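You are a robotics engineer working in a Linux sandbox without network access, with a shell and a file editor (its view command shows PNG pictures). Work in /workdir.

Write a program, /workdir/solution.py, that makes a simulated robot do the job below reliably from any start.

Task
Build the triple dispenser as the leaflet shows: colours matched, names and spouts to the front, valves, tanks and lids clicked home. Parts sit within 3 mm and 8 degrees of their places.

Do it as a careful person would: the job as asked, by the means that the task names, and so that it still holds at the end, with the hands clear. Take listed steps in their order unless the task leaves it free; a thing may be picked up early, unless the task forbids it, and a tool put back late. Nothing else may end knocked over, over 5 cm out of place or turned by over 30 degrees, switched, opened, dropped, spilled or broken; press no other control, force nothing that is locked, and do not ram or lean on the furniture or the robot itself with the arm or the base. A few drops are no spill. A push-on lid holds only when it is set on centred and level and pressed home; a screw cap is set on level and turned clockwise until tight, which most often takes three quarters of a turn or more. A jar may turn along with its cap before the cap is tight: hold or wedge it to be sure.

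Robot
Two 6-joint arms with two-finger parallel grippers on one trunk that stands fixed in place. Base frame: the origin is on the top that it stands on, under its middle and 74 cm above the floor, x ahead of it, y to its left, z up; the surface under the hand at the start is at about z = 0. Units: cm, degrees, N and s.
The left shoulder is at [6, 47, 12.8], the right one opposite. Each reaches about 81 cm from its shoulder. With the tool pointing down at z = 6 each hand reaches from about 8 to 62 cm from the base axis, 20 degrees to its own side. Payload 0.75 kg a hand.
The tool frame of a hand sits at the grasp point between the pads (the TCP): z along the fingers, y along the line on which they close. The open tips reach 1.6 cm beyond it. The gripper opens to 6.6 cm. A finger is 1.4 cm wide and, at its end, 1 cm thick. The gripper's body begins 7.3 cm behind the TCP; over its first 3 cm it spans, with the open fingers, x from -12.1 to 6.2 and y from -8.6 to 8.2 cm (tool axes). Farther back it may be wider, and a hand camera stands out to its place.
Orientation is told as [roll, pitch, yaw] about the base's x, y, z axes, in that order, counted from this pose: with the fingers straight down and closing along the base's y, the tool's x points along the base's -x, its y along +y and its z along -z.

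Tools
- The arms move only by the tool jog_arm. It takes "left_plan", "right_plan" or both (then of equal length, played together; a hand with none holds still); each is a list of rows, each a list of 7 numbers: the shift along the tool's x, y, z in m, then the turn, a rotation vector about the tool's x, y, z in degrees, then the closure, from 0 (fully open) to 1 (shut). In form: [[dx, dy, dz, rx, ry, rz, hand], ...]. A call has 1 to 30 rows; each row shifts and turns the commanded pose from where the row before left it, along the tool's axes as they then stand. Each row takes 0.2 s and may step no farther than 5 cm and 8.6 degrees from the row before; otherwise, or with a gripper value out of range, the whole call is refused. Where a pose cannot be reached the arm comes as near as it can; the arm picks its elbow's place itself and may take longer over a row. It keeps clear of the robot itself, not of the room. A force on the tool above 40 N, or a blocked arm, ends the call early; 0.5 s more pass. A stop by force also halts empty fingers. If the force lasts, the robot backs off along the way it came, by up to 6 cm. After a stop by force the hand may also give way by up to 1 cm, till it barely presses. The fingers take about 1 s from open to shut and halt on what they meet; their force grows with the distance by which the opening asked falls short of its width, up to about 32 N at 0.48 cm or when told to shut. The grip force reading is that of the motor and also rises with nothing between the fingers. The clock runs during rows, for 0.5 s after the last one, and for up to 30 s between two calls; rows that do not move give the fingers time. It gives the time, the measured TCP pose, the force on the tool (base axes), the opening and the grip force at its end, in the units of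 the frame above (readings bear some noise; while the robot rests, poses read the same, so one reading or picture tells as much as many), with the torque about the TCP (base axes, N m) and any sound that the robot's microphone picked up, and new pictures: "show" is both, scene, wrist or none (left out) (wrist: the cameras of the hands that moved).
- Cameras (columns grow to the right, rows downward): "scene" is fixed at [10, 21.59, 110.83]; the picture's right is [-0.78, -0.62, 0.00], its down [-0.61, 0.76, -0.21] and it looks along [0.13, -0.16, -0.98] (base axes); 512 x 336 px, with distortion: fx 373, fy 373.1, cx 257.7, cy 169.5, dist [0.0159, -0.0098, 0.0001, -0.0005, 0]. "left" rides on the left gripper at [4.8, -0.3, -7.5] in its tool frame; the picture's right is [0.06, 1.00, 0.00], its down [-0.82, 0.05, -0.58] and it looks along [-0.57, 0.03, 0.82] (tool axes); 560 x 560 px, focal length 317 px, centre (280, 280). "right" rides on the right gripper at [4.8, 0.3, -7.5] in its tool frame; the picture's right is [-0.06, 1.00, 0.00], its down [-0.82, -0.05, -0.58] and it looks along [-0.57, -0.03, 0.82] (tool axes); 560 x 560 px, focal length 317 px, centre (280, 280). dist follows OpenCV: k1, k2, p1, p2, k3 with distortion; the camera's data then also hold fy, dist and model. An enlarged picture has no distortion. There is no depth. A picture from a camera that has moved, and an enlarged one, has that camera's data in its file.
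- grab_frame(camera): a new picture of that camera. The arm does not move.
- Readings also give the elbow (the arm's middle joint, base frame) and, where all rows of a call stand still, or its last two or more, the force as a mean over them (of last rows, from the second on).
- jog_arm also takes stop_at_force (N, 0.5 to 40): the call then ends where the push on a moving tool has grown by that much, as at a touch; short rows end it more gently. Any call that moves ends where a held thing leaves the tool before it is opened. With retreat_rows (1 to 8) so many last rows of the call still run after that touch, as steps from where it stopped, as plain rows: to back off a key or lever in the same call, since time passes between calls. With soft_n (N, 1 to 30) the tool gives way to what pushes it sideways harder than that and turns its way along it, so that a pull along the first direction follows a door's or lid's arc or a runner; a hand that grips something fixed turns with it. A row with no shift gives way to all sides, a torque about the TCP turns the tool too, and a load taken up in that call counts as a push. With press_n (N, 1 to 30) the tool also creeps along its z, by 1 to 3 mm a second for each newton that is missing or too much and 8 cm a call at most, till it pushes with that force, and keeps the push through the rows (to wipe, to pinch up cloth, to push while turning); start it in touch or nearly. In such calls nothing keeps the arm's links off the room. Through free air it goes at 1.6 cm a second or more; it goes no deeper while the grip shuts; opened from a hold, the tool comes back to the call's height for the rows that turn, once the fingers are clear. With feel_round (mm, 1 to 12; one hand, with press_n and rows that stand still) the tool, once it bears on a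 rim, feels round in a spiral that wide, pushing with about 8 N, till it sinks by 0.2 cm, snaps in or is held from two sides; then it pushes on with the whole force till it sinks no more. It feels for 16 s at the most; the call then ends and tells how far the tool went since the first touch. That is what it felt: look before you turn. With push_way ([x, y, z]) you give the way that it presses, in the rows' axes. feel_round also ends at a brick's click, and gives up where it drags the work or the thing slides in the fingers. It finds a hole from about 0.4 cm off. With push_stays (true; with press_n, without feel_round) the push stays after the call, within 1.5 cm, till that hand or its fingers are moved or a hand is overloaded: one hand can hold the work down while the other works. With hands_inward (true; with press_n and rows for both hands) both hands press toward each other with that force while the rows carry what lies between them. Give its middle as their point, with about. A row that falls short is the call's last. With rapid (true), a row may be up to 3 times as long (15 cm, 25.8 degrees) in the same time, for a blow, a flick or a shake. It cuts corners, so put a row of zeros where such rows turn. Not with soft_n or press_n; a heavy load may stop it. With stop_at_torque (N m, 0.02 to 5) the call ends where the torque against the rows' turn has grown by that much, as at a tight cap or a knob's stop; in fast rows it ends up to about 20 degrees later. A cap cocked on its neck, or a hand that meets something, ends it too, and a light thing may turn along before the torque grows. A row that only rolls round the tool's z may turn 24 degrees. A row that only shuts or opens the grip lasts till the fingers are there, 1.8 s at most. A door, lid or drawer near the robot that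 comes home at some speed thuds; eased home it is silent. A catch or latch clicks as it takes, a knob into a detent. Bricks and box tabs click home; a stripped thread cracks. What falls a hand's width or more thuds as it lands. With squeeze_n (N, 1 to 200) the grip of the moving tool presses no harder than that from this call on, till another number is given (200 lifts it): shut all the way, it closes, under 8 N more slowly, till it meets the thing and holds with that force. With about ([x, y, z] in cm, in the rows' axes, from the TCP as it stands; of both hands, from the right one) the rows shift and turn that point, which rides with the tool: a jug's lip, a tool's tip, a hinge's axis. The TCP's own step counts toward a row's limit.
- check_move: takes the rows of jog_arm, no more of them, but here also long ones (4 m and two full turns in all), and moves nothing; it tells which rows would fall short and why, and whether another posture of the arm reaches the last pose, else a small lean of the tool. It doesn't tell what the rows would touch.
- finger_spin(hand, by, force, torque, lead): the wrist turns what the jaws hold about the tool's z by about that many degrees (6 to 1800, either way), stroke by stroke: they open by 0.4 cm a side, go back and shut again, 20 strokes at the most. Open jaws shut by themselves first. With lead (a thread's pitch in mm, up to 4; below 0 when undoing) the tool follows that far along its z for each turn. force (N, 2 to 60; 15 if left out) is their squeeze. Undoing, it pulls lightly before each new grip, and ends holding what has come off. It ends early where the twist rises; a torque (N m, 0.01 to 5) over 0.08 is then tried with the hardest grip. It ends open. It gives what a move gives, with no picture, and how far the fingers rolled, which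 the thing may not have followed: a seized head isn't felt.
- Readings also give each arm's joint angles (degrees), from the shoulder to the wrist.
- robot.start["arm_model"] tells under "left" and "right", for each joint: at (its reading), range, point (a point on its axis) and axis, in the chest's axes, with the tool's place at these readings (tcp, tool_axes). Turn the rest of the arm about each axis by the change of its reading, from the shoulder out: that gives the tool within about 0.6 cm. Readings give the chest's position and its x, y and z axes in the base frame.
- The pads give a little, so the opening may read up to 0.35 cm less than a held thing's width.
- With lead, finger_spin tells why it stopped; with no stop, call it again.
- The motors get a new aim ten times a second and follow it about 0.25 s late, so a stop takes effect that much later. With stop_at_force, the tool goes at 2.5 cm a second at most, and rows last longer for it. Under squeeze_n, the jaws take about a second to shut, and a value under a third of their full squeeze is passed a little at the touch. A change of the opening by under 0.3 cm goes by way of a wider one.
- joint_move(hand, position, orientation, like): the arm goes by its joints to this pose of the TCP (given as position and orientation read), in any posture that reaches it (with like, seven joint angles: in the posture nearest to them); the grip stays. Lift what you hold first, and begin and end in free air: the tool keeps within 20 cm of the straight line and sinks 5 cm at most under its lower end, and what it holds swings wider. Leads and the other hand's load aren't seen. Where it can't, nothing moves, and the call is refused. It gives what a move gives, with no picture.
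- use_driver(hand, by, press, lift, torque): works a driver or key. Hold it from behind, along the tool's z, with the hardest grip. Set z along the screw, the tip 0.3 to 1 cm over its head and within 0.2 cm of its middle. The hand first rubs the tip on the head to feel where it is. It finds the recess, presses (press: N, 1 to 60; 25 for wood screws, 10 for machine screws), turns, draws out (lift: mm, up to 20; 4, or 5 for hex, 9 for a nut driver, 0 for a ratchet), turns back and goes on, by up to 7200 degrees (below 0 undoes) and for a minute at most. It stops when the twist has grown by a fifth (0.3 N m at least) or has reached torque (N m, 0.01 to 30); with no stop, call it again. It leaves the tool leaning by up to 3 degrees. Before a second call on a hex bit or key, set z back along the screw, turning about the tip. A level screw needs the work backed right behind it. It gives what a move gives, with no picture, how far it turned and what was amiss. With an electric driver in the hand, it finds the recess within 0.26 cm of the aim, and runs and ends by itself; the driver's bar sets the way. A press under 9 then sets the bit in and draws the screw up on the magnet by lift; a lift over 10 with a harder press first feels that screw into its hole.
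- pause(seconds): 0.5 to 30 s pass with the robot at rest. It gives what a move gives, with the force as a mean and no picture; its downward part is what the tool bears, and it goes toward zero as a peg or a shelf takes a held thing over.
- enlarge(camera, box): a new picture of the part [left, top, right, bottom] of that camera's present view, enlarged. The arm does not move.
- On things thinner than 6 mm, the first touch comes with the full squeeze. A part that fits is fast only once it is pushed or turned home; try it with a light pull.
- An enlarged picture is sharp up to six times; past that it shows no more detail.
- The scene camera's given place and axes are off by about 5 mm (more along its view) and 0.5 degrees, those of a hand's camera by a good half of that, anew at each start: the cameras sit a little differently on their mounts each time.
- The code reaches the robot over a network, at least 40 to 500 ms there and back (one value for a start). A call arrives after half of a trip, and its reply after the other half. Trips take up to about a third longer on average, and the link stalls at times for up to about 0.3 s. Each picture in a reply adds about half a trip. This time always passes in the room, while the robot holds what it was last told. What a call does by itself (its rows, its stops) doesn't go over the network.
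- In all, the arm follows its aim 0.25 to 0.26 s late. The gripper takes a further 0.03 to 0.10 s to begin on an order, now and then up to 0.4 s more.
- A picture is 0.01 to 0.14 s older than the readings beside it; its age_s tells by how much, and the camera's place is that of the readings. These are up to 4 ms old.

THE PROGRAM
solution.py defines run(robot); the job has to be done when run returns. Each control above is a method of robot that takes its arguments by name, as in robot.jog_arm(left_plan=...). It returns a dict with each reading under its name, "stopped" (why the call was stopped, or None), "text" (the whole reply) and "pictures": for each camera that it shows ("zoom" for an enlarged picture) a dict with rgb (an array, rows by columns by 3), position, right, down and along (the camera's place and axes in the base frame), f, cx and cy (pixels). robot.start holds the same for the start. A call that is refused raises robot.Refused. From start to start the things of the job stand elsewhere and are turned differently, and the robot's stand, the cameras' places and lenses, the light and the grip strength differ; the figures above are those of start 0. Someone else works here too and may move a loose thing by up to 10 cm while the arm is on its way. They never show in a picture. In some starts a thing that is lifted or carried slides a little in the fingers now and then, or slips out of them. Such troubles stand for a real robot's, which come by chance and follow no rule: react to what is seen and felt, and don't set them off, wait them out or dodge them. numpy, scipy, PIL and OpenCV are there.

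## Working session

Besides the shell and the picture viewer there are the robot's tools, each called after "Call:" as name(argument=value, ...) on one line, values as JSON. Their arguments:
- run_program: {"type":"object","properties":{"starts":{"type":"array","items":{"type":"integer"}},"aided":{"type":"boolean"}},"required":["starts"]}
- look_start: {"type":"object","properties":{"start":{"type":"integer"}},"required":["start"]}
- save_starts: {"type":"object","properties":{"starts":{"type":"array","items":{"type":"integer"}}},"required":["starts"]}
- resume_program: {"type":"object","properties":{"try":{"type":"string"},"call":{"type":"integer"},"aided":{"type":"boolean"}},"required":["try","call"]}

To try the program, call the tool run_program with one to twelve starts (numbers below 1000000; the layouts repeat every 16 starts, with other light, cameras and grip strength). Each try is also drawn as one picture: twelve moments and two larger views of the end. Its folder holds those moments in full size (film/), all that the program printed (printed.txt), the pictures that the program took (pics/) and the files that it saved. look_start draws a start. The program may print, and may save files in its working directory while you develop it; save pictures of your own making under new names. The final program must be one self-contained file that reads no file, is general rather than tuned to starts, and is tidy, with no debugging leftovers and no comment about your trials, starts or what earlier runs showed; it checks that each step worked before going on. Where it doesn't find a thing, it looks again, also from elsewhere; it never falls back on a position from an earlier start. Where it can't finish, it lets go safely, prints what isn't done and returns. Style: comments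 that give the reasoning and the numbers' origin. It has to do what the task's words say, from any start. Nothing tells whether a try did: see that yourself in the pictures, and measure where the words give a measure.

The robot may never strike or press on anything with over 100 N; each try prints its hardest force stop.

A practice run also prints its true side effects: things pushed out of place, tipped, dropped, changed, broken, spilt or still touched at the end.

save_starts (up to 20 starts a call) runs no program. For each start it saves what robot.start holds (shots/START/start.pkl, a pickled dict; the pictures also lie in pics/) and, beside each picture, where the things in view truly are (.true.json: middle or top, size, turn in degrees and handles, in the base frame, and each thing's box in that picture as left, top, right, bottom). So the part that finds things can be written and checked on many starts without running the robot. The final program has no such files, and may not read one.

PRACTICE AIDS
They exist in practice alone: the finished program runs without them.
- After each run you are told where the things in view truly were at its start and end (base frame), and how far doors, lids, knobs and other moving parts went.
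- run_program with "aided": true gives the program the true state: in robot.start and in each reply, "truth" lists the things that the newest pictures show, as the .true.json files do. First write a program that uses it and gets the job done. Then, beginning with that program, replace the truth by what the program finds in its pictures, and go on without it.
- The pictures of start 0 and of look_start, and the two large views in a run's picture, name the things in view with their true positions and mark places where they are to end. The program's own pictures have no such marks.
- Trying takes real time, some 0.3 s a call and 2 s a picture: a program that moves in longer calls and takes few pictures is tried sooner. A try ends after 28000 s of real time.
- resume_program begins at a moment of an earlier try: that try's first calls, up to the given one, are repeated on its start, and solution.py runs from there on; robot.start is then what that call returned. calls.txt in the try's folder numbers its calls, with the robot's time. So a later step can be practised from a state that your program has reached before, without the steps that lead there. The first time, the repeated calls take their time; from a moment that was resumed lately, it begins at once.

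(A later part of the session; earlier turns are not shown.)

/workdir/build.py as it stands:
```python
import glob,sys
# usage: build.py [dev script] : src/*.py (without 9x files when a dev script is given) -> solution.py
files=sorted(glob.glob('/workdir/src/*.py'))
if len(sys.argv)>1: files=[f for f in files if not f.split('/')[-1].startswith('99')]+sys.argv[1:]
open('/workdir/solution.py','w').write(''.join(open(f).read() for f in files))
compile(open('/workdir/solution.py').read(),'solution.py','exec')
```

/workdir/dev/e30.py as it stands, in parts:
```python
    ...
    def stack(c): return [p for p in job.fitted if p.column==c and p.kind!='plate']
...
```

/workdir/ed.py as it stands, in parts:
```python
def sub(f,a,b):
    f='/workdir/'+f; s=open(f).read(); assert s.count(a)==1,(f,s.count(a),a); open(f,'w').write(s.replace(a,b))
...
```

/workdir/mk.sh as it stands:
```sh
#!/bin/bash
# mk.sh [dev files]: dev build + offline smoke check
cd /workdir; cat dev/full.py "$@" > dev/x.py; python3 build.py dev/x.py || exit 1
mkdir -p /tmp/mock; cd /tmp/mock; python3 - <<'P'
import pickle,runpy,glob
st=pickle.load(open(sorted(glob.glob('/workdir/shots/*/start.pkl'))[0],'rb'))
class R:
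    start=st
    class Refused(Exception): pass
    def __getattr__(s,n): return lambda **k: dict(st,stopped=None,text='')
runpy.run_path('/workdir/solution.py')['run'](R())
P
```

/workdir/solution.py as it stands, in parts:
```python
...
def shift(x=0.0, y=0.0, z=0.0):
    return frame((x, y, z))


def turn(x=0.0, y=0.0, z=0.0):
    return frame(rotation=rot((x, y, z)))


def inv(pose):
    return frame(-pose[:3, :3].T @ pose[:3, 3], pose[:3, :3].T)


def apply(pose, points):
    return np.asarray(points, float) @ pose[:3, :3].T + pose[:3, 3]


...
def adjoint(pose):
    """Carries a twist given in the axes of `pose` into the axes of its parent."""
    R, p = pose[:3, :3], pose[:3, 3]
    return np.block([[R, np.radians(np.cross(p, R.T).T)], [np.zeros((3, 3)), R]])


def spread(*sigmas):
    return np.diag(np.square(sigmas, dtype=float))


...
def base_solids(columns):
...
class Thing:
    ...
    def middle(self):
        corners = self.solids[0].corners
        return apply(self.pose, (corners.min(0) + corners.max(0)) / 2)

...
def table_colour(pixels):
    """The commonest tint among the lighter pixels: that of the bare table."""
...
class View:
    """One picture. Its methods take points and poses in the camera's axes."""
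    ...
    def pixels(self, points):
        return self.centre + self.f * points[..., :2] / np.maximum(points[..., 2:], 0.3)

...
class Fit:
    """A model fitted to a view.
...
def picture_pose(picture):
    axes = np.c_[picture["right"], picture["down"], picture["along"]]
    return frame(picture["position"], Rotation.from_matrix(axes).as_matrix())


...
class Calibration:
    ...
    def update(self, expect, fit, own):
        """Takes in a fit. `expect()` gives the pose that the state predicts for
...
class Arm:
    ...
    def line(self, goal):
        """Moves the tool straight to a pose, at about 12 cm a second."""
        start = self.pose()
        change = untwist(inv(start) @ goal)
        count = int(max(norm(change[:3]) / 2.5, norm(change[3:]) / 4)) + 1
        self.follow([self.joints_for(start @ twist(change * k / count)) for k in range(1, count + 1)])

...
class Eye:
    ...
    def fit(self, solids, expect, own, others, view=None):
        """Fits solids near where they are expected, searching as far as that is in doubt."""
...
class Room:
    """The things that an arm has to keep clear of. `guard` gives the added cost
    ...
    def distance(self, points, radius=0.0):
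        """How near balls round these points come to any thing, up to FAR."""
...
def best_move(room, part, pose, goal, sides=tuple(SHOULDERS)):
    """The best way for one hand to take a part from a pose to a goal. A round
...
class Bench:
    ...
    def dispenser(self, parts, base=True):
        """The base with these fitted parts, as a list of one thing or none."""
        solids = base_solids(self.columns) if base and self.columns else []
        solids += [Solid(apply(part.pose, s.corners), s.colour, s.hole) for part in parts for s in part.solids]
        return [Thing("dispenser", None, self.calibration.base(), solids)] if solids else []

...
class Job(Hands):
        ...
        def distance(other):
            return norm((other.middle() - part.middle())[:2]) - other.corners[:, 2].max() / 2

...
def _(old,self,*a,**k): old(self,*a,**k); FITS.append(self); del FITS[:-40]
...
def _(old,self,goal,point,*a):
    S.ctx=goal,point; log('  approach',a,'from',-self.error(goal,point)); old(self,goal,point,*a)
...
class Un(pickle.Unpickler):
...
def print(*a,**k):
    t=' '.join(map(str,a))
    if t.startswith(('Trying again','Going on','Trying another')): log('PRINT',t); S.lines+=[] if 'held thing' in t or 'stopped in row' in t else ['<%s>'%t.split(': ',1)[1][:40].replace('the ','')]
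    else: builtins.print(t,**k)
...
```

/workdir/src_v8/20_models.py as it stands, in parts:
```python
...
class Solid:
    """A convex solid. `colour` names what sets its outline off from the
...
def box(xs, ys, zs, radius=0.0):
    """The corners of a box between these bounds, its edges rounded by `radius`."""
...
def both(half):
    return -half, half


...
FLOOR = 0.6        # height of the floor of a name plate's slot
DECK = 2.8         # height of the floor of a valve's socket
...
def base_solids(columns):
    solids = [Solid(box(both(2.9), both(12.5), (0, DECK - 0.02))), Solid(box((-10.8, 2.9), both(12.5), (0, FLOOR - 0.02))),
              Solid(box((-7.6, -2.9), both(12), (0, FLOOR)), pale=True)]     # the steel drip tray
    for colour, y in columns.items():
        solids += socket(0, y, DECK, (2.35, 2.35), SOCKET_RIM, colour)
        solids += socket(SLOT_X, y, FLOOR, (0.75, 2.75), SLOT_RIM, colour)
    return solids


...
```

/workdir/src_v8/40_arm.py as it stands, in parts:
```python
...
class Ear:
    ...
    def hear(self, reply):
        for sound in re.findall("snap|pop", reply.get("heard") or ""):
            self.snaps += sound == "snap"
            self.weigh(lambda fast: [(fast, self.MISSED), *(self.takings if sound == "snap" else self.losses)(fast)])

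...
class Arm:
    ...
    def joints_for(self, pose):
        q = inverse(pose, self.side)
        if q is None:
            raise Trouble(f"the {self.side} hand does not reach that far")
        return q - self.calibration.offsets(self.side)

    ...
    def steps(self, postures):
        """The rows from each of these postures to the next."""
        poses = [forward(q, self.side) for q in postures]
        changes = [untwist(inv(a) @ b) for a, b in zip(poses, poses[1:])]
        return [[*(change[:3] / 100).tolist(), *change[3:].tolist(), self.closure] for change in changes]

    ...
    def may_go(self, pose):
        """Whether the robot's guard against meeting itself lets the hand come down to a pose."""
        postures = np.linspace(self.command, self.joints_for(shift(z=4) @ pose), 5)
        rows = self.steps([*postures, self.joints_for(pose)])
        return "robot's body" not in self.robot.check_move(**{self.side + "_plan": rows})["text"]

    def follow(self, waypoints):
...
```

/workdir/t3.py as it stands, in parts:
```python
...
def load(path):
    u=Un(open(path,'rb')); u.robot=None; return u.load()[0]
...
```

View /workdir/v/a.png

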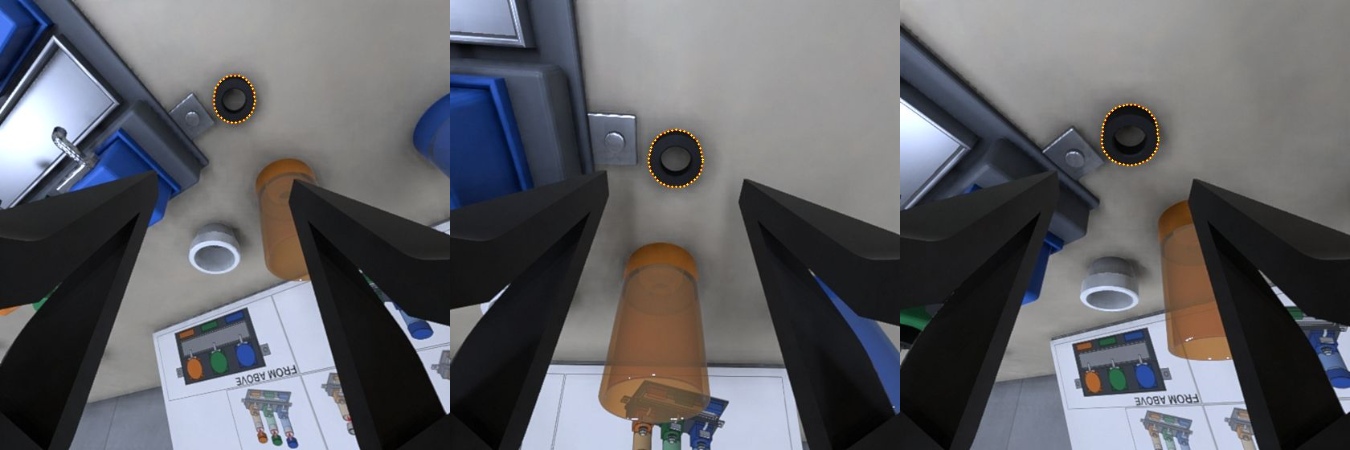

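```bash
cd /workdir && sed -n 1,110p src/50_eye.py; sed -n 1,50p src/30_vision.py; ls runs/067_start243/pics | head -30 | tr '\n' ' '
```

```text
# ---------------------------------------------------------------------------
# The hand cameras, tied to the calibration.
# ---------------------------------------------------------------------------

# What no model of a fixed thing gets right: shifts and turns of its fit.
MODEL_ERROR = spread(0.025, 0.025, 0.04, 0.15, 0.15, 0.08)


class Eye:
    """The camera on an arm's hand, with its latest picture."""

    def __init__(self, arm):
        self.arm, self.calibration = arm, arm.calibration
        picture = arm.robot.start["pictures"][arm.side]
        # The fingers fill the sides of a picture from row 205 down.
        self.white, self.tints = table_colour(picture["rgb"][:200].reshape(-1, 3)), []
        self.view = View(picture, self.white)
        self.find_mount()

    def receive(self, reply, name):
        picture = reply["pictures"][name]
        self.arm.ear.hear(reply)
        self.arm.is_read_at(picture_pose(picture) @ inv(self.arm.nominal_mount))
        return picture

    def look(self):
        picture = self.receive(self.arm.robot.grab_frame(camera=self.arm.side), self.arm.side)
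        self.balance(picture)
        self.view = View(picture, self.white)
        return self.view

    def balance(self, picture):
        """Exposure and cast differ from camera to camera, so colours are told relative to
        the table's. That is learnt from high views of the stretch before the leaflet."""
        camera = self.arm.camera()
        pixels = np.stack(np.meshgrid(np.arange(0, 560, 6), np.arange(0, 200, 6)), -1).reshape(-1, 2)
        rays = self.view.rays(pixels) @ camera[:3, :3].T
        ground = camera[:2, 3] + rays[:, :2] * camera[2, 3] / np.maximum(-rays[:, 2:], 0.01)
        columns, rows = pixels[(np.abs(ground - (28, 0)) < (18, 55)).all(1)].T
        if camera[2, 3] > 24 and len(rows) > len(pixels) / 2:
            self.tints.append(table_colour(picture["rgb"][rows, columns]))
            self.white = np.median(self.tints, 0)

    def zoom(self, point, radius):
        """An enlarged view of a ball round a point."""
        seen = apply(inv(self.arm.camera()), point)
        half = np.clip(self.view.f * radius / max(seen[2], 1), self.view.size[0] / 12, self.view.size[0] / 2 - 1)
        middle = np.clip(self.view.pixels(seen), half, self.view.size - half)
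        box = [int(round(value)) for value in (*(middle - half), *(middle + half))]
        return View(self.receive(self.arm.robot.enlarge(camera=self.arm.side, box=box), "zoom"), self.white)

    def find_mount(self):
        """The fingers' outline tells how the camera really sits on the hand."""
        rows = Calibration.MOUNT[self.arm.side]

        def expect():
            slopes = np.zeros((6, 40))
            slopes[:, rows] = -adjoint(self.arm.mount())
            return inv(self.arm.mount()), slopes

        pose, slopes = expect()
        fit = Fit(self.view, finger_solids(self.arm.opening), pose, slopes @ self.calibration.cov @ slopes.T,
                  reaches=(30, 22, 12, 6, 3, 3), step=3)
        if fit.support > 0.8:
            self.calibration.update(expect, fit, spread(0.02, 0.02, 0.03, 0.05, 0.05, 0.05))

    def fingers(self, margin=0.12):
        return [(solid, inv(self.arm.mount())) for solid in finger_solids(self.arm.opening, margin)]

    def scene(self, things):
        """These things as (solid, pose) in the camera's axes."""
        to_camera = inv(self.arm.camera())
        return [(solid, to_camera @ thing.pose) for thing in things for solid in thing.solids]

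    def carried(self, part):
        """The same for a part in this hand, whose pose is in the tool's axes."""
        return [(solid, inv(self.arm.mount()) @ part.pose) for solid in part.solids] if part else []

    def expectation(self, pose, on_base):
        """A function that predicts where the camera sees a pose, given in the
        dispenser's axes or the robot's, and how that depends on the calibration."""
        side = self.arm.side

        def expect():
            slopes = np.zeros((6, 40))
            world = self.calibration.base() @ pose if on_base else pose
            if on_base:
                slopes[:, Calibration.BASE] = adjoint(inv(world) @ frame(self.calibration.state[:3]))[:, [0, 1, 2, 5]]
            joints = -adjoint(inv(world) @ self.arm.pose()) @ jacobian(self.arm.true_joints(), side)
            slopes[:, Calibration.OFFSETS[side]] = slopes[:, Calibration.PLAY[side]] = joints
            slopes[:, Calibration.MOUNT[side]] = -adjoint(inv(world) @ self.arm.camera())
            return inv(self.arm.camera()) @ world, slopes

        return expect

    def fit(self, solids, expect, own, others, view=None):
        """Fits solids near where they are expected, searching as far as that is in doubt."""
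        view = view or self.view
        pose, slopes = expect()
        cov = 2 * slopes @ self.calibration.cov @ slopes.T + own
        corners = np.concatenate([solid.corners for solid in solids if solid.colour])
        seen = apply(pose, corners)
        corners = corners[view.inside(view.pixels(seen), -40) & (seen[:, 2] > 1)]
        changes = np.linalg.cholesky(cov).T
        moved = np.array([(view.pixels(apply(pose @ twist(change), corners)) - view.pixels(apply(pose, corners))).ravel()
                          for change in changes])
        reach = int(np.clip(2.5 * norm(moved) / max(len(corners), 1) ** 0.5, 5, 60))



# ---------------------------------------------------------------------------
# Vision. A thing's pose is found by moving its model until the model's
# outline lies on the edges of the right colour in the picture.
# ---------------------------------------------------------------------------

def table_colour(pixels):
    """The commonest tint among the lighter pixels: that of the bare table."""
    light = pixels.sum(1)
    pixels = pixels[light >= 0.75 * np.percentile(light, 75)] + 1.0
    tint = np.log(pixels[:, [0, 2]] / pixels[:, [1]])
    middle = np.median(tint, 0)
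    for radius in (0.15, 0.08, 0.05, 0.05):
        distance = norm(tint - middle, axis=1)
        near = distance <= max(radius, distance.min())
        middle = np.median(tint[near], 0)
    return np.median(pixels[near], 0)


def likeness(pixels, colour):
    """How much pixels (divided by the table's colour) look like this colour:
    about 0 for the table and 1 for a solid part. Black and white are told by
    ratios of brightness, so that a shadow does not weaken their edges."""
    red, green, blue = np.moveaxis(pixels, -1, 0)
    mean = (red + green + blue) / 3
    if colour == "black":
        return -np.log(np.maximum(np.maximum(red, green), blue) + 0.04) / 1.2
    if colour.startswith("shade"):
        return np.log(mean + 0.06) / 0.35
    if colour == "white":
        return np.log(np.minimum(np.minimum(red, green), blue) + 0.15) / 0.45
    warm = (red - blue) * 0.707 / (mean + 0.08)
    leafy = (2 * green - red - blue) * 0.408 / (mean + 0.08)
    if colour == "pale":
        # Unlike the beige table, it is neutral; the dark base and the blue parts are much bluer still.
        return np.clip(-warm / 0.07, -0.05, 1) * np.clip(3 + 10 * warm, 0, 1) * np.clip(5 * mean - 2.5, 0, 1) * (leafy < 0.12)
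    if colour == "orange":
        return np.clip(warm / 0.6, -0.05, 1.3)
    if colour == "green":
        return np.clip(leafy / 0.42, -0.05, 1.3)
    return np.clip((-warm - 0.1 - np.maximum(leafy, 0)) / 0.62, -0.05, 1.3)


class View:
    """One picture. Its methods take points and poses in the camera's axes."""

    def __init__(self, picture, white):
        self.image = (picture["rgb"] / white).astype(np.float32)
        self.size = np.array(self.image.shape[1::-1])
000_left.json 000_left.png 000_right.json 000_right.png 000_scene.json 000_scene.png 004_left.json 004_left.png 007_left.json 007_left.png 009_left.json 009_left.png 012_left.json 012_left.png 014_left.json 014_left.png 017_left.json 017_left.png 018_zoom.json 018_zoom.png 019_zoom.json 019_zoom.png 022_left.json 022_left.png 023_zoom.json 023_zoom.png 026_left.json 026_left.png 027_zoom.json 027_zoom.png 
```

```bash
cd /workdir && python3 build.py && cat > lug.py <<'P'
import runpy,pickle,json,glob,sys,types,cv2,numpy as np
G=runpy.run_path('solution.py'); globals().update({k:v for k,v in G.items() if not k.startswith('__')})
d='runs/067_start243/'
cols={'blue':8.5,'green':0,'orange':-8.5}
base=shift(36.86,9.68,0)@turn(z=-.67)
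tiles=[]
for f in sorted(glob.glob(d+'pics/0[0-4]?_[lr]*.json'))[2:]:
    j=json.load(open(f)); rgb=cv2.imread(f[:-4]+'png')[:,:,::-1].copy()
    j=dict(j,rgb=rgb); 
    if 'f' not in j: print(j.keys()); break
    view=View(j,table_colour(rgb[:200].reshape(-1,3))); cam=picture_pose(j)
    pose=inv(cam)@base
    carry=adjoint(inv(pose)); cov=carry@spread(1,1,1,3,3,3)@carry.T
    try: fit=Fit(view,base_solids(cols),pose,cov,reaches=(50,30,20,12,6,3,3))
    except Exception as e: continue
    if fit.support<.7 or fit.hits<200: continue
    for s in (1,-1):
        c=view.pixels(apply(fit.pose,np.array([0,13.8*s,0.])))
        if not (30<c[0]<530 and 30<c[1]<(200 if abs(c[0]-280)>70 else 500)): continue
        # rectify on z=0.3 : 40 px/cm
        X,Y=np.meshgrid(np.linspace(4,-4,320),np.linspace(-3.5,4.5,320)+13*s-(s<0),indexing='ij'); 
        P=view.pixels(apply(fit.pose,np.stack([X,Y,X*0+.3],-1).reshape(-1,3))).reshape(320,320,2).astype(np.float32)
        t=cv2.remap(rgb[:,:,::-1],P[...,0],P[...,1],cv2.INTER_CUBIC)
        for k in range(-4,5): cv2.line(t,(0,int((4-k)*40)),(8,int((4-k)*40)),(0,0,255),1)
        y0=Y[0,0]
        for k in range(int(np.ceil(y0)),int(y0)+9): cv2.line(t,(int((k-y0)*40),0),(int((k-y0)*40),10),(0,0,255),1); cv2.putText(t,str(k),(int((k-y0)*40)-8,22),0,.35,(0,0,255))
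        cv2.putText(t,f[-14:-5]+' '+str(np.round(inv(fit.pose)[:3,3])),(5,312),0,.4,(0,255,255)); tiles.append(t)
print(len(tiles)); tiles=(tiles+[tiles[0]*0]*8)[:8]
cv2.imwrite('v/a.png',np.vstack([np.hstack(tiles[:4]),np.hstack(tiles[4:])]))
P
python3 lug.py
```

```text
11
```

View /workdir/v/a.png

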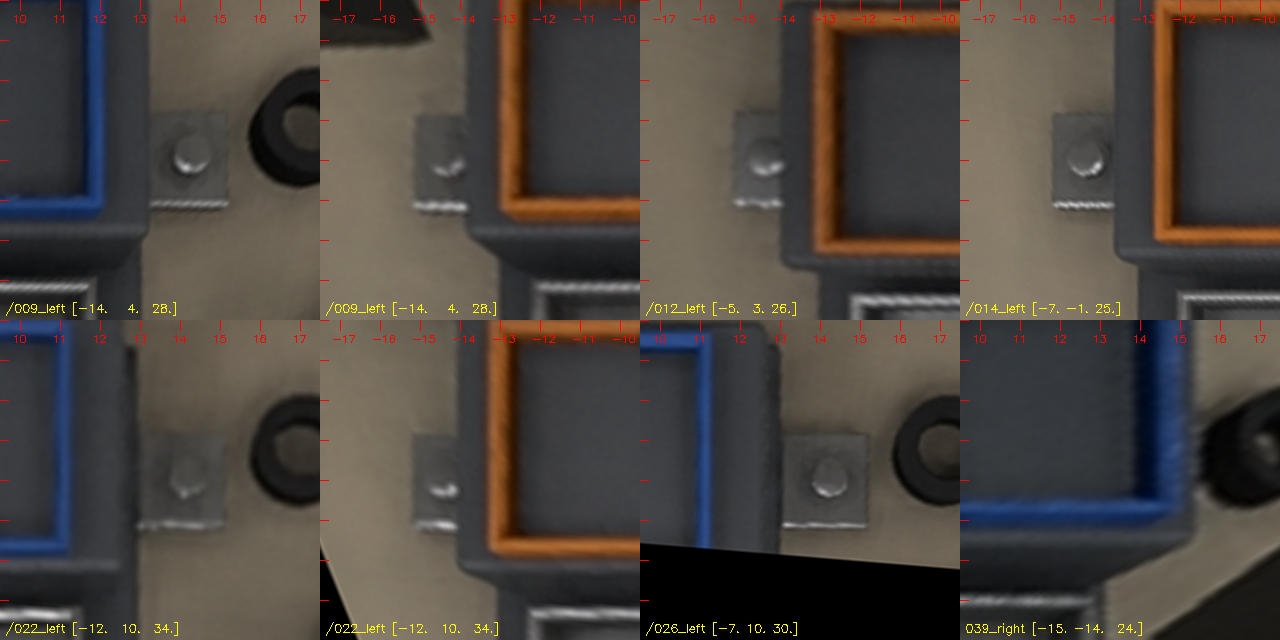

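```bash
cd /workdir && cat > lug2.py <<'P'
exec(open('lug.py').read().split("    for s in (1,-1):")[0]+'''
    X,Y=np.meshgrid(np.linspace(7,-14,21*20),np.linspace(17,-17,34*20),indexing='ij')
    Q=apply(fit.pose,np.stack([X,Y,X*0+.3],-1).reshape(-1,3)); P=view.pixels(Q).reshape(*X.shape,2).astype(np.float32)
    t=cv2.remap(rgb[:,:,::-1],P[...,0],P[...,1],cv2.INTER_CUBIC); t=(255*(t/255.)**.7).astype(np.uint8)
    px=lambda x,y:(int((17-y)*20),int((7-x)*20))
    cv2.rectangle(t,px(2.9,12.5),px(-10.8,-12.5),(0,0,255),1)
    for k in range(-14,8): cv2.line(t,px(k,17),px(k,16.6),(0,0,255),1); cv2.putText(t,str(k),px(k-.2,16.5),0,.3,(0,0,255))
    cv2.putText(t,f[-14:-5]+' '+str(np.round(inv(fit.pose)[:3,3])),(45,412),0,.4,(0,255,255)); tiles.append((inv(fit.pose)[0,3],t))
''')
tiles.sort(key=lambda t:-t[0]); print([round(t[0]) for t in tiles]); tiles=[t[1] for t in tiles]; tiles=tiles[:3]+tiles[-1:]
cv2.imwrite('v/a.png',np.vstack([np.hstack(tiles[:2]),np.hstack(tiles[2:])]))
P
sed -i 's/0\[0-4\]?_/[0-1]??_/' lug.py; python3 lug2.py
```

```text
[-5, -6, -7, -7, -7, -8, -12, -13, -14, -15, -15]
```

View /workdir/v/a.png

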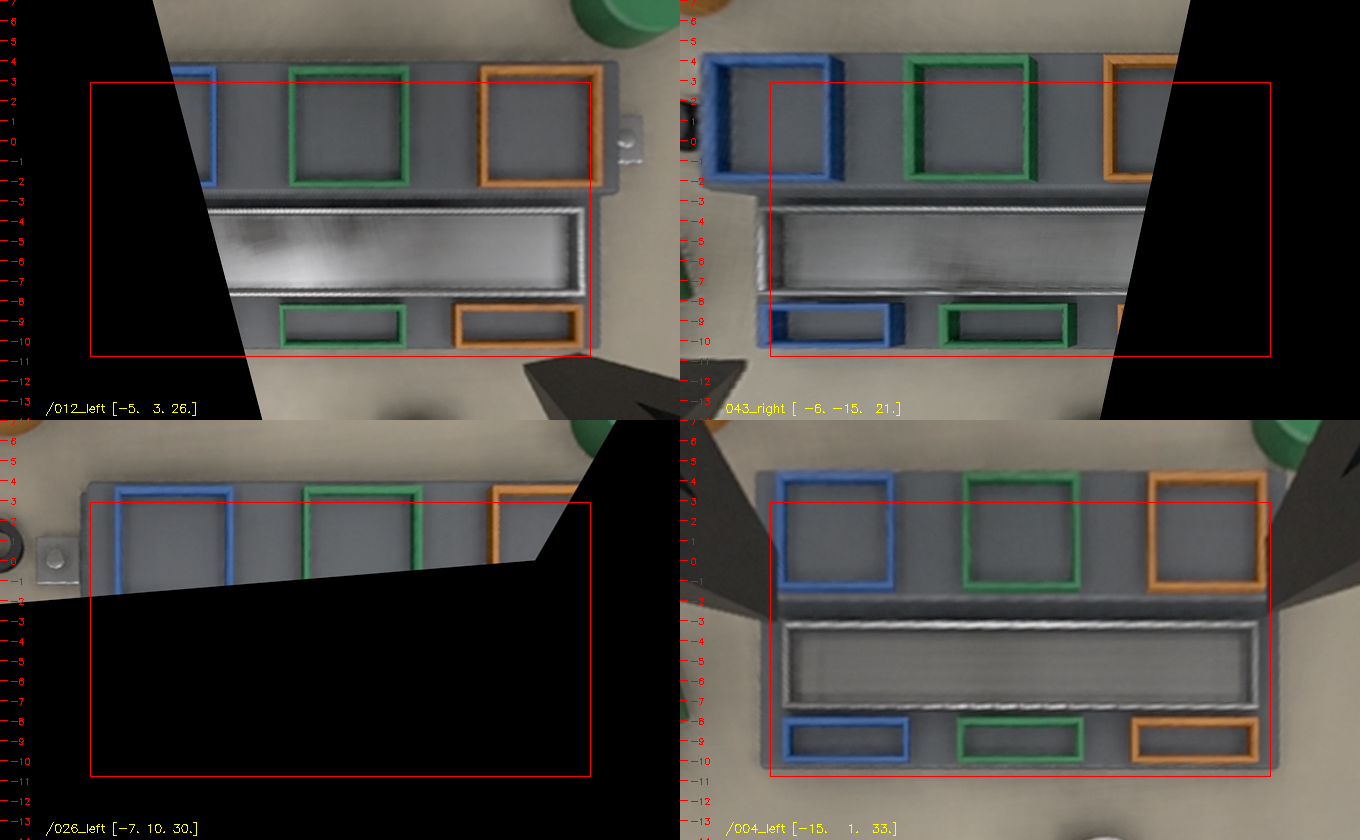

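```bash
cd /workdir && cat > e.py <<'P'
from ed import *
sub('src/20_models.py','''    solids = [Solid(box(both(2.9), both(12.5), (0, DECK - 0.02))), Solid(box((-10.8, 2.9), both(12.5), (0, FLOOR - 0.02))),
              Solid(box((-7.6, -2.9), both(12), (0, FLOOR)), pale=True)]     # the steel drip tray
''','''    solids = [Solid(box(both(2.9), both(12.5), (0, DECK - 0.02))), Solid(box((-10.8, 3.4), both(13), (0, FLOOR - 0.02))),
              Solid(box((-7.6, -2.9), both(12), (0, FLOOR)), pale=True),     # the steel drip tray
              Solid(box(both(1.15), both(15.2), (0, 0.7)), pale=True)]       # the lugs that bolt it down
''')
P
python3 e.py; grep -n "base_solids\|\.pale" src/*.py; cat sim.py | head -90; sed -n 110,289p src/50_eye.py | grep -n "def \|pale"
```

```text
src/20_models.py:14:        self.corners, self.colour, self.hole, self.pale = np.asarray(corners, float), colour, hole, pale
src/20_models.py:56:def base_solids(columns):
src/55_fallen.py:83:    alike = [(solid, pose) for solid, pose in others if solid.colour == colour or (solid.pale and colour == "white")]
src/70_scene.py:31:        solids = base_solids(self.columns) if base and self.columns else []
# offline kinematic simulator: perfect arms, truth instead of vision. usage: sim.py first last [verbose]
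from hv import *
import time,io,contextlib,traceback
CLOUD=collections.defaultdict(list)
for st in range(16):
    for k,P in true_things(st): CLOUD[k].append(P[:2,3])
START=start_of(0)
BASES={0:(36.5,10,57.4,13.4),1:(31.5,5,51.7,6.9),12:(36.5,10,57.2,9.7),2:(31.5,15,52.8,14.8),3:(36.5,10,56.7,17.3),4:(36.5,10,56.9,6.5),5:(36.5,10,56.4,18.2),9:(31.5,15,47.8,6.9)}
def guess(st):
    T=[Thing(k,'blue',P) for k,P in true_things(st)]; pts=np.concatenate([apply(t.pose,t.corners) for t in T]); best=[]
    for bx in(31.5,36.5):
        for by in (0,5,10,15):
            g=Room([Thing('b',None,shift(bx,by),base_solids(dict(zip(COLOURS,(8.5,0,-8.5)))))],None).distance(pts)
            for lx in (16,18,20,22):
                for ly in (0,-5,5,-9,9): best.append((min(g,2)+min(1.5,Room([Thing('l',None,shift(bx+lx,by+ly),leaflet_solids())],None).distance(pts))-.01*lx-.001*abs(ly),bx,by,bx+lx,by+ly))
    return max(best)[1:]
if os.path.exists('bases.pkl'): BASES=pickle.load(open('bases.pkl','rb'))
else:
    for st in range(16): BASES.setdefault(st,guess(st))
    pickle.dump(BASES,open('bases.pkl','wb'))
class W: pass
def fits(part,others,margin):
    x,y=part.pose[:2,3]
    r=min(norm((x-6,y-47)),norm((x-6,y+47)))
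    return 15<r<63 and x>10 and Room(others,None).distance(apply(part.pose,part.corners))>margin
def make(seed):
    rng=np.random.default_rng(seed); W.rng=rng
    b=Job(Rob(START)); b.columns=dict(zip(COLOURS,(8.5,0,-8.5)))
    if seed in BASES: bx,by,lx,ly=BASES[seed]
    else: bx,by=rng.choice((31.5,36.5)),rng.choice((0,5,10,15)); lx,ly=bx+rng.uniform(16,22),by+rng.uniform(-9,9)
    b.calibration.state[:]=0; b.calibration.state[:4]=bx,by,0,0
    b.surroundings.append(Thing('leaflet',None,shift(lx,ly)@turn(z=0 if seed in BASES else rng.uniform(-6,6)),leaflet_solids()))
    W.parts=[]; n=collections.Counter(); perm={k:rng.permutation(3) for k in STEPS}
    def add(k,P): return Thing(k,PLAIN.get(k,COLOURS[perm[k][n[k]%3]]),P)
    if seed in BASES:
        for k,P in true_things(seed): W.parts.append(add(k,P)); n[k]+=1
    for k in STEPS:
        while n[k]<3:
            p=add(k,shift(*(CLOUD[k][rng.integers(len(CLOUD[k]))]+rng.normal(0,2.5,2)))@turn(z=rng.uniform(-180,180)))
            if fits(p,b.fixed()+W.parts,2.5): W.parts.append(p); n[k]+=1
    for p in W.parts: p.evidence=50; p.front_known=p.kind!='plate' or rng.random()<.6
    b.sightings=list(W.parts); b.believe(); W.job=b; W.calls=0; W.log=[]; W.hit=[]; W.moved=0
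    for a in b.arms.values(): a.robot=None
    return b
LIM=np.array([[-175,-104,2,-175,-105,-172],[175,70,178,175,126,172]])
def goto(a,q,check=True):
    b=W.job
    if (q<LIM[0]).any() or (q>LIM[1]).any(): W.hit.append('LIMIT %s'%np.round(q)); raise Trouble('limit')
    if check:
        pts=hand_points(round(min(a.opening,6.6*(1-a.closure)) if not b.held else a.opening,1))
        if b.held: pts=np.r_[pts,apply(b.held.pose,b.held.corners[::3])]
        room=b.room(); g0=min(room.clearance(a.q,a.side,pts)[0],room.clearance(q,a.side,pts)[0])
        for u in np.linspace(a.q,q,int(np.abs(q-a.q).max()/3)+2)[1:-1]:
            g=room.clearance(u,a.side,pts)[0]
            if g<min(0.2,g0-.15): W.hit.append('GAP %.1f'%g); break
    a.q=q.copy(); a.command=q.copy()
def follow(a,ws):
    W.calls+=1
    if not W.job.held: a.opening=6.6*(1-a.closure)
    for q in ws: goto(a,q)
Arm.follow=follow
Arm.send=lambda a,rows:None
Arm.nudge=lambda a,step: goto(a,a.q+step,False)
def approach(a,goal,point,h): goto(a,a.joints_for(shift(z=h)@goal),False)
Arm.approach=approach
def lower(a,goal,point,h,*r): approach(a,goal,point,max(h,0)); return True
Arm.lower=lower
def press(a,point,done,most,*r,**k):
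    if not done():
        a.sounds.append('snap')
        if W.what in('tank','lid') and W.rng.random()<.5: a.sounds.append('pop')
    return done()
Arm.press=press; Arm.tap=lambda a,goal,point,done,d: press(a,point,done,9)
def grip(a,o): a.closure=1-o/6.6; a.opening=o if o else W.width
Arm.grip=grip
def may_go(a,pose):
    HP=hand_points(6.6); P=np.r_[apply(pose,HP),apply(shift(z=4)@pose,HP)]-SHOULDERS[a.side]*(1,1,0); r=norm(P[:,:2],axis=1)
    return not (((P[:,2]<7)&(r<11.2))|((P[:,2]<10)&(r<8.9))).any()
Arm.may_go=may_go
Eye.look=lambda e:e.view; Eye.zoom=lambda e,*a:e.view
def notice(b,eye):
    for p in b.loose:
        if not p.front_known and abs(eye.facing(p))>.33 and norm(eye.arm.camera()[:3,3]-p.middle())<26: p.front_known=True
Bench.notice=notice; Eye.read_front=lambda *a:None
Bench.calibrate=lambda *a,**k:True
Hands.measure_held=lambda *a,**k:None
Hands.seated=lambda *a,**k:0
def measure(b,eye,part,doubt):
    if doubt==.7 and W.moved<2 and W.rng.random()<.1:
        for _ in range(30):
2:        def fit_from(start):
16:    def find_dispenser(self):
42:    def leaflet_scores(self, poses):
56:    def spot(self, known):
81:    def strays(self, part, known):
98:    def identify(self, blob, colour, depth_of_colour, free, others):
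106:        def on_table(pixel, height):
131:    def read_front(self, part, others):
142:        def visible(points, pose):
177:    def facing(self, part):
```

```bash
cd /workdir && sed -n 160,240p src/50_eye.py; ./mk.sh | tail -1; cat > lug3.py <<'P'
import runpy,glob,io,os
os.chdir('/tmp/mock')
G=runpy.run_path('/workdir/solution.py'); globals().update({k:v for k,v in G.items() if not k.startswith('__')})
seen=set()
for f in sorted(glob.glob('/workdir/runs/06[457]_*/state_plate.pkl')):
    st=int(f.split('start')[1].split('/')[0])%16
    if st in seen: continue
    seen.add(st)
    u=Un(open(f,'rb')); u.robot=None; job,_=u.load()
    B=job.calibration.base()
    for p in job.loose:
        new=Room(job.things(but=p),lambda *a:0.)
        d=Room(job.dispenser([]),None).distance(apply(p.pose,p.corners))
        if d<3:
            things=job.things(but=p); disp=[t for t in things if t.kind=='dispenser'][0]; disp.solids=disp.solids[:3]+disp.solids[4:]
            a,b=best_move(Room(things,lambda *a:0.),p,p.pose,p.pose),best_move(new,p,p.pose,p.pose)
            print(st,p,np.round(apply(inv(B),p.middle()),1),'gap %.1f'%d,'cost %.1f -> %.1f'%(a.cost,b.cost),b.side,b.tilt)
print(sorted(seen))
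P
python3 lug3.py
```

```text
            pixels = self.view.pixels((edge @ (inv(self.arm.camera()) @ poses).transpose(0, 2, 1))[..., :3])
            columns, rows = np.moveaxis(np.round(pixels).astype(int).clip(0, self.view.size - 1), -1, 0)
            sides.append(np.where(self.view.inside(pixels), white[rows, columns], np.nan))
        return np.nansum((sides[0] - sides[1]).clip(-0.4, 0.4), 1)

    def spot(self, known):
        """The loose parts in the picture. `known` things are looked past."""
        view, camera = self.view, self.arm.camera()
        others = self.scene(known) + self.fingers()
        rays = view.rays(np.stack(np.meshgrid(*map(np.arange, view.size)), -1)) @ camera[:3, :3].T
        ground = camera[:3, 3] + rays * (camera[2, 3] - 2) / np.maximum(-rays[..., 2:], 0.01)
        # Past 60 degrees from the vertical, things hide each other and their places are too unsure.
        free = (-rays[..., 2] > 0.5 * norm(rays, axis=2)) & (np.abs(ground[..., :2] - (38, 0)) < (36, 70)).all(2)
        free &= ~view.mask(others, grow=2)
        smooth, found = cv2.GaussianBlur(view.image, (0, 0), 1), []
        for colour in (*COLOURS, "black", "white"):
            like = likeness(smooth, colour)
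            if colour == "white":
                like = like - cv2.morphologyEx(like, cv2.MORPH_OPEN, np.ones((25, 25), np.uint8))
            patches = (like > (0.55 if colour == "black" else 0.25)) & free
            for contour in cv2.findContours(patches.astype(np.uint8), cv2.RETR_EXTERNAL, cv2.CHAIN_APPROX_NONE)[0]:
                contour = contour if colour in COLOURS else cv2.convexHull(contour)
                if cv2.contourArea(contour) > 50:
                    blob = (cv2.drawContours(np.zeros(free.shape, np.uint8), [contour], 0, 1, -1) > 0) & free
                    match = blob.sum() > 50 and self.identify(blob, colour, float(np.median(like[blob])), free, others)
                    if match:
                        found.append(match)
                        free &= ~view.mask(self.scene([match]))
        return found

    def strays(self, part, known):
        """Where patches lie that have about a part's colour and size and are none of the `known` things, the likeliest first."""
        view, camera, others, found = self.view, self.arm.camera(), self.scene(known) + self.fingers(0.5), []
        shows = patches(view, part.colour, others) > 0
        shows = cv2.morphologyEx(shows.astype(np.uint8), cv2.MORPH_OPEN, np.ones((3, 3), np.uint8))
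        _, _, sizes, middles = cv2.connectedComponentsWithStats(shows)
        size = np.ptp(whole_solids(part.kind, part.colour)[0].corners, axis=0)
        for area, middle, depth in zip(sizes[1:, cv2.CC_STAT_AREA], middles[1:], view.cast(others, middles[1:])[1]):
            ray = camera[:3, :3] @ view.rays(middle)
            depth = min(depth, camera[2, 3] / max(-ray[2], 0.01)) - size.min() / 2
            share, point = area * (depth / view.f) ** 2 / (size.prod() / size.min()), camera[:3, 3] + depth * ray
            # The robot's own dark feet and pole are left out.
            on_table = (np.abs(point - (36, 0, 8)) < (36, 75, 10)).all() and norm(point[:2]) > 9
            if 0.25 < share < 3 and depth > 12 and on_table and norm(np.abs(point[:2]) - SHOULDERS["left"][:2]) > 12:
                found.append((abs(np.log(share)), point))
        return [point for _, point in sorted(found, key=lambda stray: stray[0])]

    def identify(self, blob, colour, depth_of_colour, free, others):
        """Tries each kind of part on a patch of colour. Gives the part that fits best, if any does."""
        view, camera, best = self.view, self.arm.camera(), (0, None)
        # The table shows through a tank, which leaves it little more than half the colour.
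        kinds = ["tank"] * (depth_of_colour < 0.9) + ["plate", "valve", "lid"] * (depth_of_colour > 0.6)
        kinds = {"white": ["strainer"], "black": ["seal"]}.get(colour, kinds)
        target = np.argwhere(blob).mean(0)[::-1]

        def on_table(pixel, height):
            ray = camera[:3, :3] @ view.rays(pixel)
            return (camera[:3, 3] - ray * (camera[2, 3] - height) / ray[2]) * (1, 1, 0)

        for kind in kinds:
            guesses = []
            for yaw in range(0, {"plate": 180, "valve": 90}.get(kind, 1), 15):
                part = Thing(kind, colour, turn(z=yaw))
                height = part.middle()[2]
                part.pose[:3, 3] = on_table(target, height)
                for _ in range(3):
                    shape = view.mask(self.scene([part])[:1]) & free
                    moments = cv2.moments(shape.astype(np.uint8))
                    middle = np.array([moments["m10"], moments["m01"]]) / moments["m00"] if shape.any() else target
                    part.pose[:3, 3] += on_table(target, height) - on_table(middle, height)
                guesses.append(((shape & blob).sum() / (shape | blob).sum(), part))
            overlap, part = max(guesses, key=lambda guess: guess[0])
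            if overlap > 0.5:
                fit = self.fit(part.solids, self.expectation(part.pose, False), spread(0.4, 0.4, 0.05, 0.3, 0.3, 8), others)
                part.pose, part.evidence = camera @ fit.pose, fit.hits * fit.support * overlap ** 2
                score = overlap + fit.support
                if fit.support > 0.6 and fit.hits > 6 and score > best[0]:
                    best = score, part
        return best[1]

    def read_front(self, part, others):
owed 0 1.000 cpu 11
6 strainer [8.10 2.50 3.00] gap 2.3 cost 0.9 -> 0.9 left -8
6 green lid [  8.50 -14.10   1.30] gap 2.4 cost 0.0 -> 0.0 right 0
6 blue plate [-15.20   2.00   1.10] gap 1.7 cost 0.3 -> 0.3 left 0
6 seal [-13.90  -3.30   0.40] gap 1.8 cost 2.7 -> 2.7 right 0
6 seal [-15.00 -14.00   0.40] gap 2.9 cost 0.0 -> 0.0 right 0
7 green lid [  0.30 -20.60   1.40] gap 2.7 cost 0.0 -> 0.0 right 0
8 orange tank [ 7.20 17.00  4.00] gap 2.3 cost 0.0 -> 0.0 left 0
8 blue plate [-13.80   0.80   1.10] gap 0.2 cost 0.1 -> 0.1 left 0
8 orange plate [-15.30 -11.90   1.30] gap 2.0 cost 0.0 -> 0.0 left 0
9 green plate [-16.40  -3.90   1.20] gap 2.9 cost 0.1 -> 0.1 left 0
9 seal [6.60 6.20 0.50] gap 1.9 cost 0.1 -> 0.1 left 0
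10 green lid [  1.50 -18.90   1.20] gap 1.0 cost 0.0 -> 0.1 right 0
10 green valve [-16.20   8.40   1.50] gap 2.2 cost 0.0 -> 0.0 left 0
10 strainer [ 7.80 -0.20  2.80] gap 2.0 cost 1.4 -> 1.4 right -16
10 orange plate [-14.10  -4.50   1.10] gap 1.6 cost 2.0 -> 2.0 right 0
11 green valve [-2.10 20.00  1.70] gap 1.7 cost 0.1 -> 0.1 left 0
12 orange lid [  6.70 -17.90   1.40] gap 2.5 cost 0.0 -> 0.0 right 0
12 green valve [-4.20 20.00  1.70] gap 2.1 cost 0.0 -> 0.0 left 0
12 green lid [ -4.40 -19.60   1.50] gap 2.1 cost 0.0 -> 0.0 right 0
12 seal [ 7.00 13.10  0.40] gap 2.3 cost 1.5 -> 1.5 left 16
13 green lid [  3.30 -20.80   1.40] gap 2.9 cost 0.0 -> 0.0 right 0
13 blue plate [7.00 3.60 0.90] gap 2.1 cost 2.1 -> 2.1 left 0
14 green valve [-10.50  18.80   1.80] gap 2.7 cost 0.2 -> 0.2 left 0
14 seal [ 4.30 18.60  0.40] gap 2.4 cost 0.0 -> 0.0 left 0
0 strainer [-12.60   0.40   2.80] gap 0.1 cost 0.0 -> 0.0 left 0
0 green lid [  4.60 -19.70   1.20] gap 2.3 cost 0.0 -> 0.0 right 0
1 green valve [ 1.40 19.60  1.70] gap 1.5 cost 0.1 -> 0.1 left 0
1 orange plate [ -3.40 -20.90   1.20] gap 3.0 cost 0.1 -> 0.1 right 0
2 green valve [-12.80  17.80   1.80] gap 2.9 cost 0.1 -> 0.1 left 0
2 green lid [ -4.90 -20.60   1.50] gap 2.9 cost 0.0 -> 0.0 right 0
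2 orange tank [ 7.00 14.00  4.00] gap 1.3 cost 0.0 -> 0.0 left 0
3 green valve [-7.00 18.50  1.60] gap 2.7 cost 0.1 -> 0.1 left 0
3 orange tank [ 8.10 15.70  3.90] gap 2.3 cost 0.0 -> 0.0 left 0
3 green lid [  7.50 -14.40   1.30] gap 1.5 cost 0.7 -> 0.7 right -8
3 seal [ 0.30 16.40  0.30] gap 0.1 cost 4.3 -> 5.2 left -16
4 green valve [-13.60  16.80   1.70] gap 1.3 cost 0.1 -> 0.1 left 0
[0, 1, 2, 3, 4, 5, 6, 7, 8, 9, 10, 11, 12, 13, 14, 15]
```

```bash
cd /workdir && cat > e.py <<'P'
from ed import *
sub('src/40_arm.py','''        rows = self.steps([*postures, self.joints_for(pose)])
        return "robot's body" not in self.robot.check_move(**{self.side + "_plan": rows})["text"]
''','''        reply = self.robot.check_move(**{self.side + "_plan": self.steps([*postures, self.joints_for(pose)])})
        self.ear.hear(reply)
        return "robot's body" not in reply["text"]
''')
P
python3 e.py; cat dev/inj.py; for s in 168 169 170 171 172 173 174 175 176 177 178 179; do echo "--- $s"; grep -h 'Giving\|Not done\|built\|CRASH' runs/052_start$s/printed.txt; done
```

```text
# ---- drop injection ----
import random
P_DROP=.09
class I: rnd=None; mode=None; job=None; done=set(); n=0; k=0
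@wrapm(Job,'carry')
def _(old,self,part,move,column=None):
    I.job=self; I.rnd=random.Random(int(abs(part.pose[0,3]*1e4))); I.mode=None
    key=(part.kind,column)
    if column and key not in I.done and I.rnd.random()<P_DROP*dict(tank=5,valve=2).get(part.kind,1):
        I.done.add(key); I.mode=I.rnd.choice(['travel']); I.k=I.rnd.randrange(0,5)
    old(self,part,move,column)
@wrapm(Arm,'send')
def _(old,self,rows,**k):
    if I.mode and I.job.held and rows:
        names=[f.name for f in traceback.extract_stack()]
        hit=I.mode=='travel' and 'cross' in names or I.mode=='rise' and 'rise' in names
        if I.mode=='nudge' and 'nudge' in names: I.k-=1; hit=I.k<0
        if hit:
            n=len(rows); a=I.rnd.randrange(1,max(2,n-3)) if I.mode!='nudge' else 0
            part=I.job.held; wide=max(0,1-(self.opening+1.2)/6.6)
            rows=[list(r) for r in rows[:a+3]]+self.still(1); rows=[list(r) for r in rows]
            for r in rows[a:]: r[6]=wide
            old(self,rows); old(self,self.still(2))
            log('   INJECT',I.mode,a,n,self.pose()[:3,3],'c%d'%S.calls); S.note.append('DROP:%s'%I.mode); I.mode=None
            self.command=self.q+self.sag; self.way=np.zeros(6)
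            raise Trouble('the held thing left the tool')
    old(self,rows,**k)
--- 168
The dispenser is built.
--- 169
The dispenser is built.
--- 170
Giving up: the orange tank is not where it was.
Not done: orange tank, blue strainer, green strainer, orange strainer, blue lid, green lid, orange lid.
--- 171
The dispenser is built.
--- 172
The dispenser is built.
--- 173
The dispenser is built.
--- 174
The dispenser is built.
--- 175
The dispenser is built.
--- 176
The dispenser is built.
--- 177
The dispenser is built.
--- 178
The dispenser is built.
--- 179
Giving up: no hand can bring the orange valve to its place.
Not done: blue valve, green valve, orange valve, blue seal, green seal, orange seal, blue tank, green tank, orange tank, blue strainer, green strainer, orange strainer, blue lid, green lid, orange lid.
```

```bash
cd /workdir && sed -i 's/^P_DROP=.09/P_DROP=.12; CAP=40/; s/dict(tank=5,valve=2)/dict(tank=2,valve=2)/' dev/inj.py && ./mk.sh dev/inj.py | tail -2; grep -n "CAP" solution.py
```

```text
owed 0 1.000 cpu 10
2664:T0=time.time(); CAP=62
2669:            if time.time()-T0>CAP*60: raise TimeoutError('cap')
2821:P_DROP=.12; CAP=40
```

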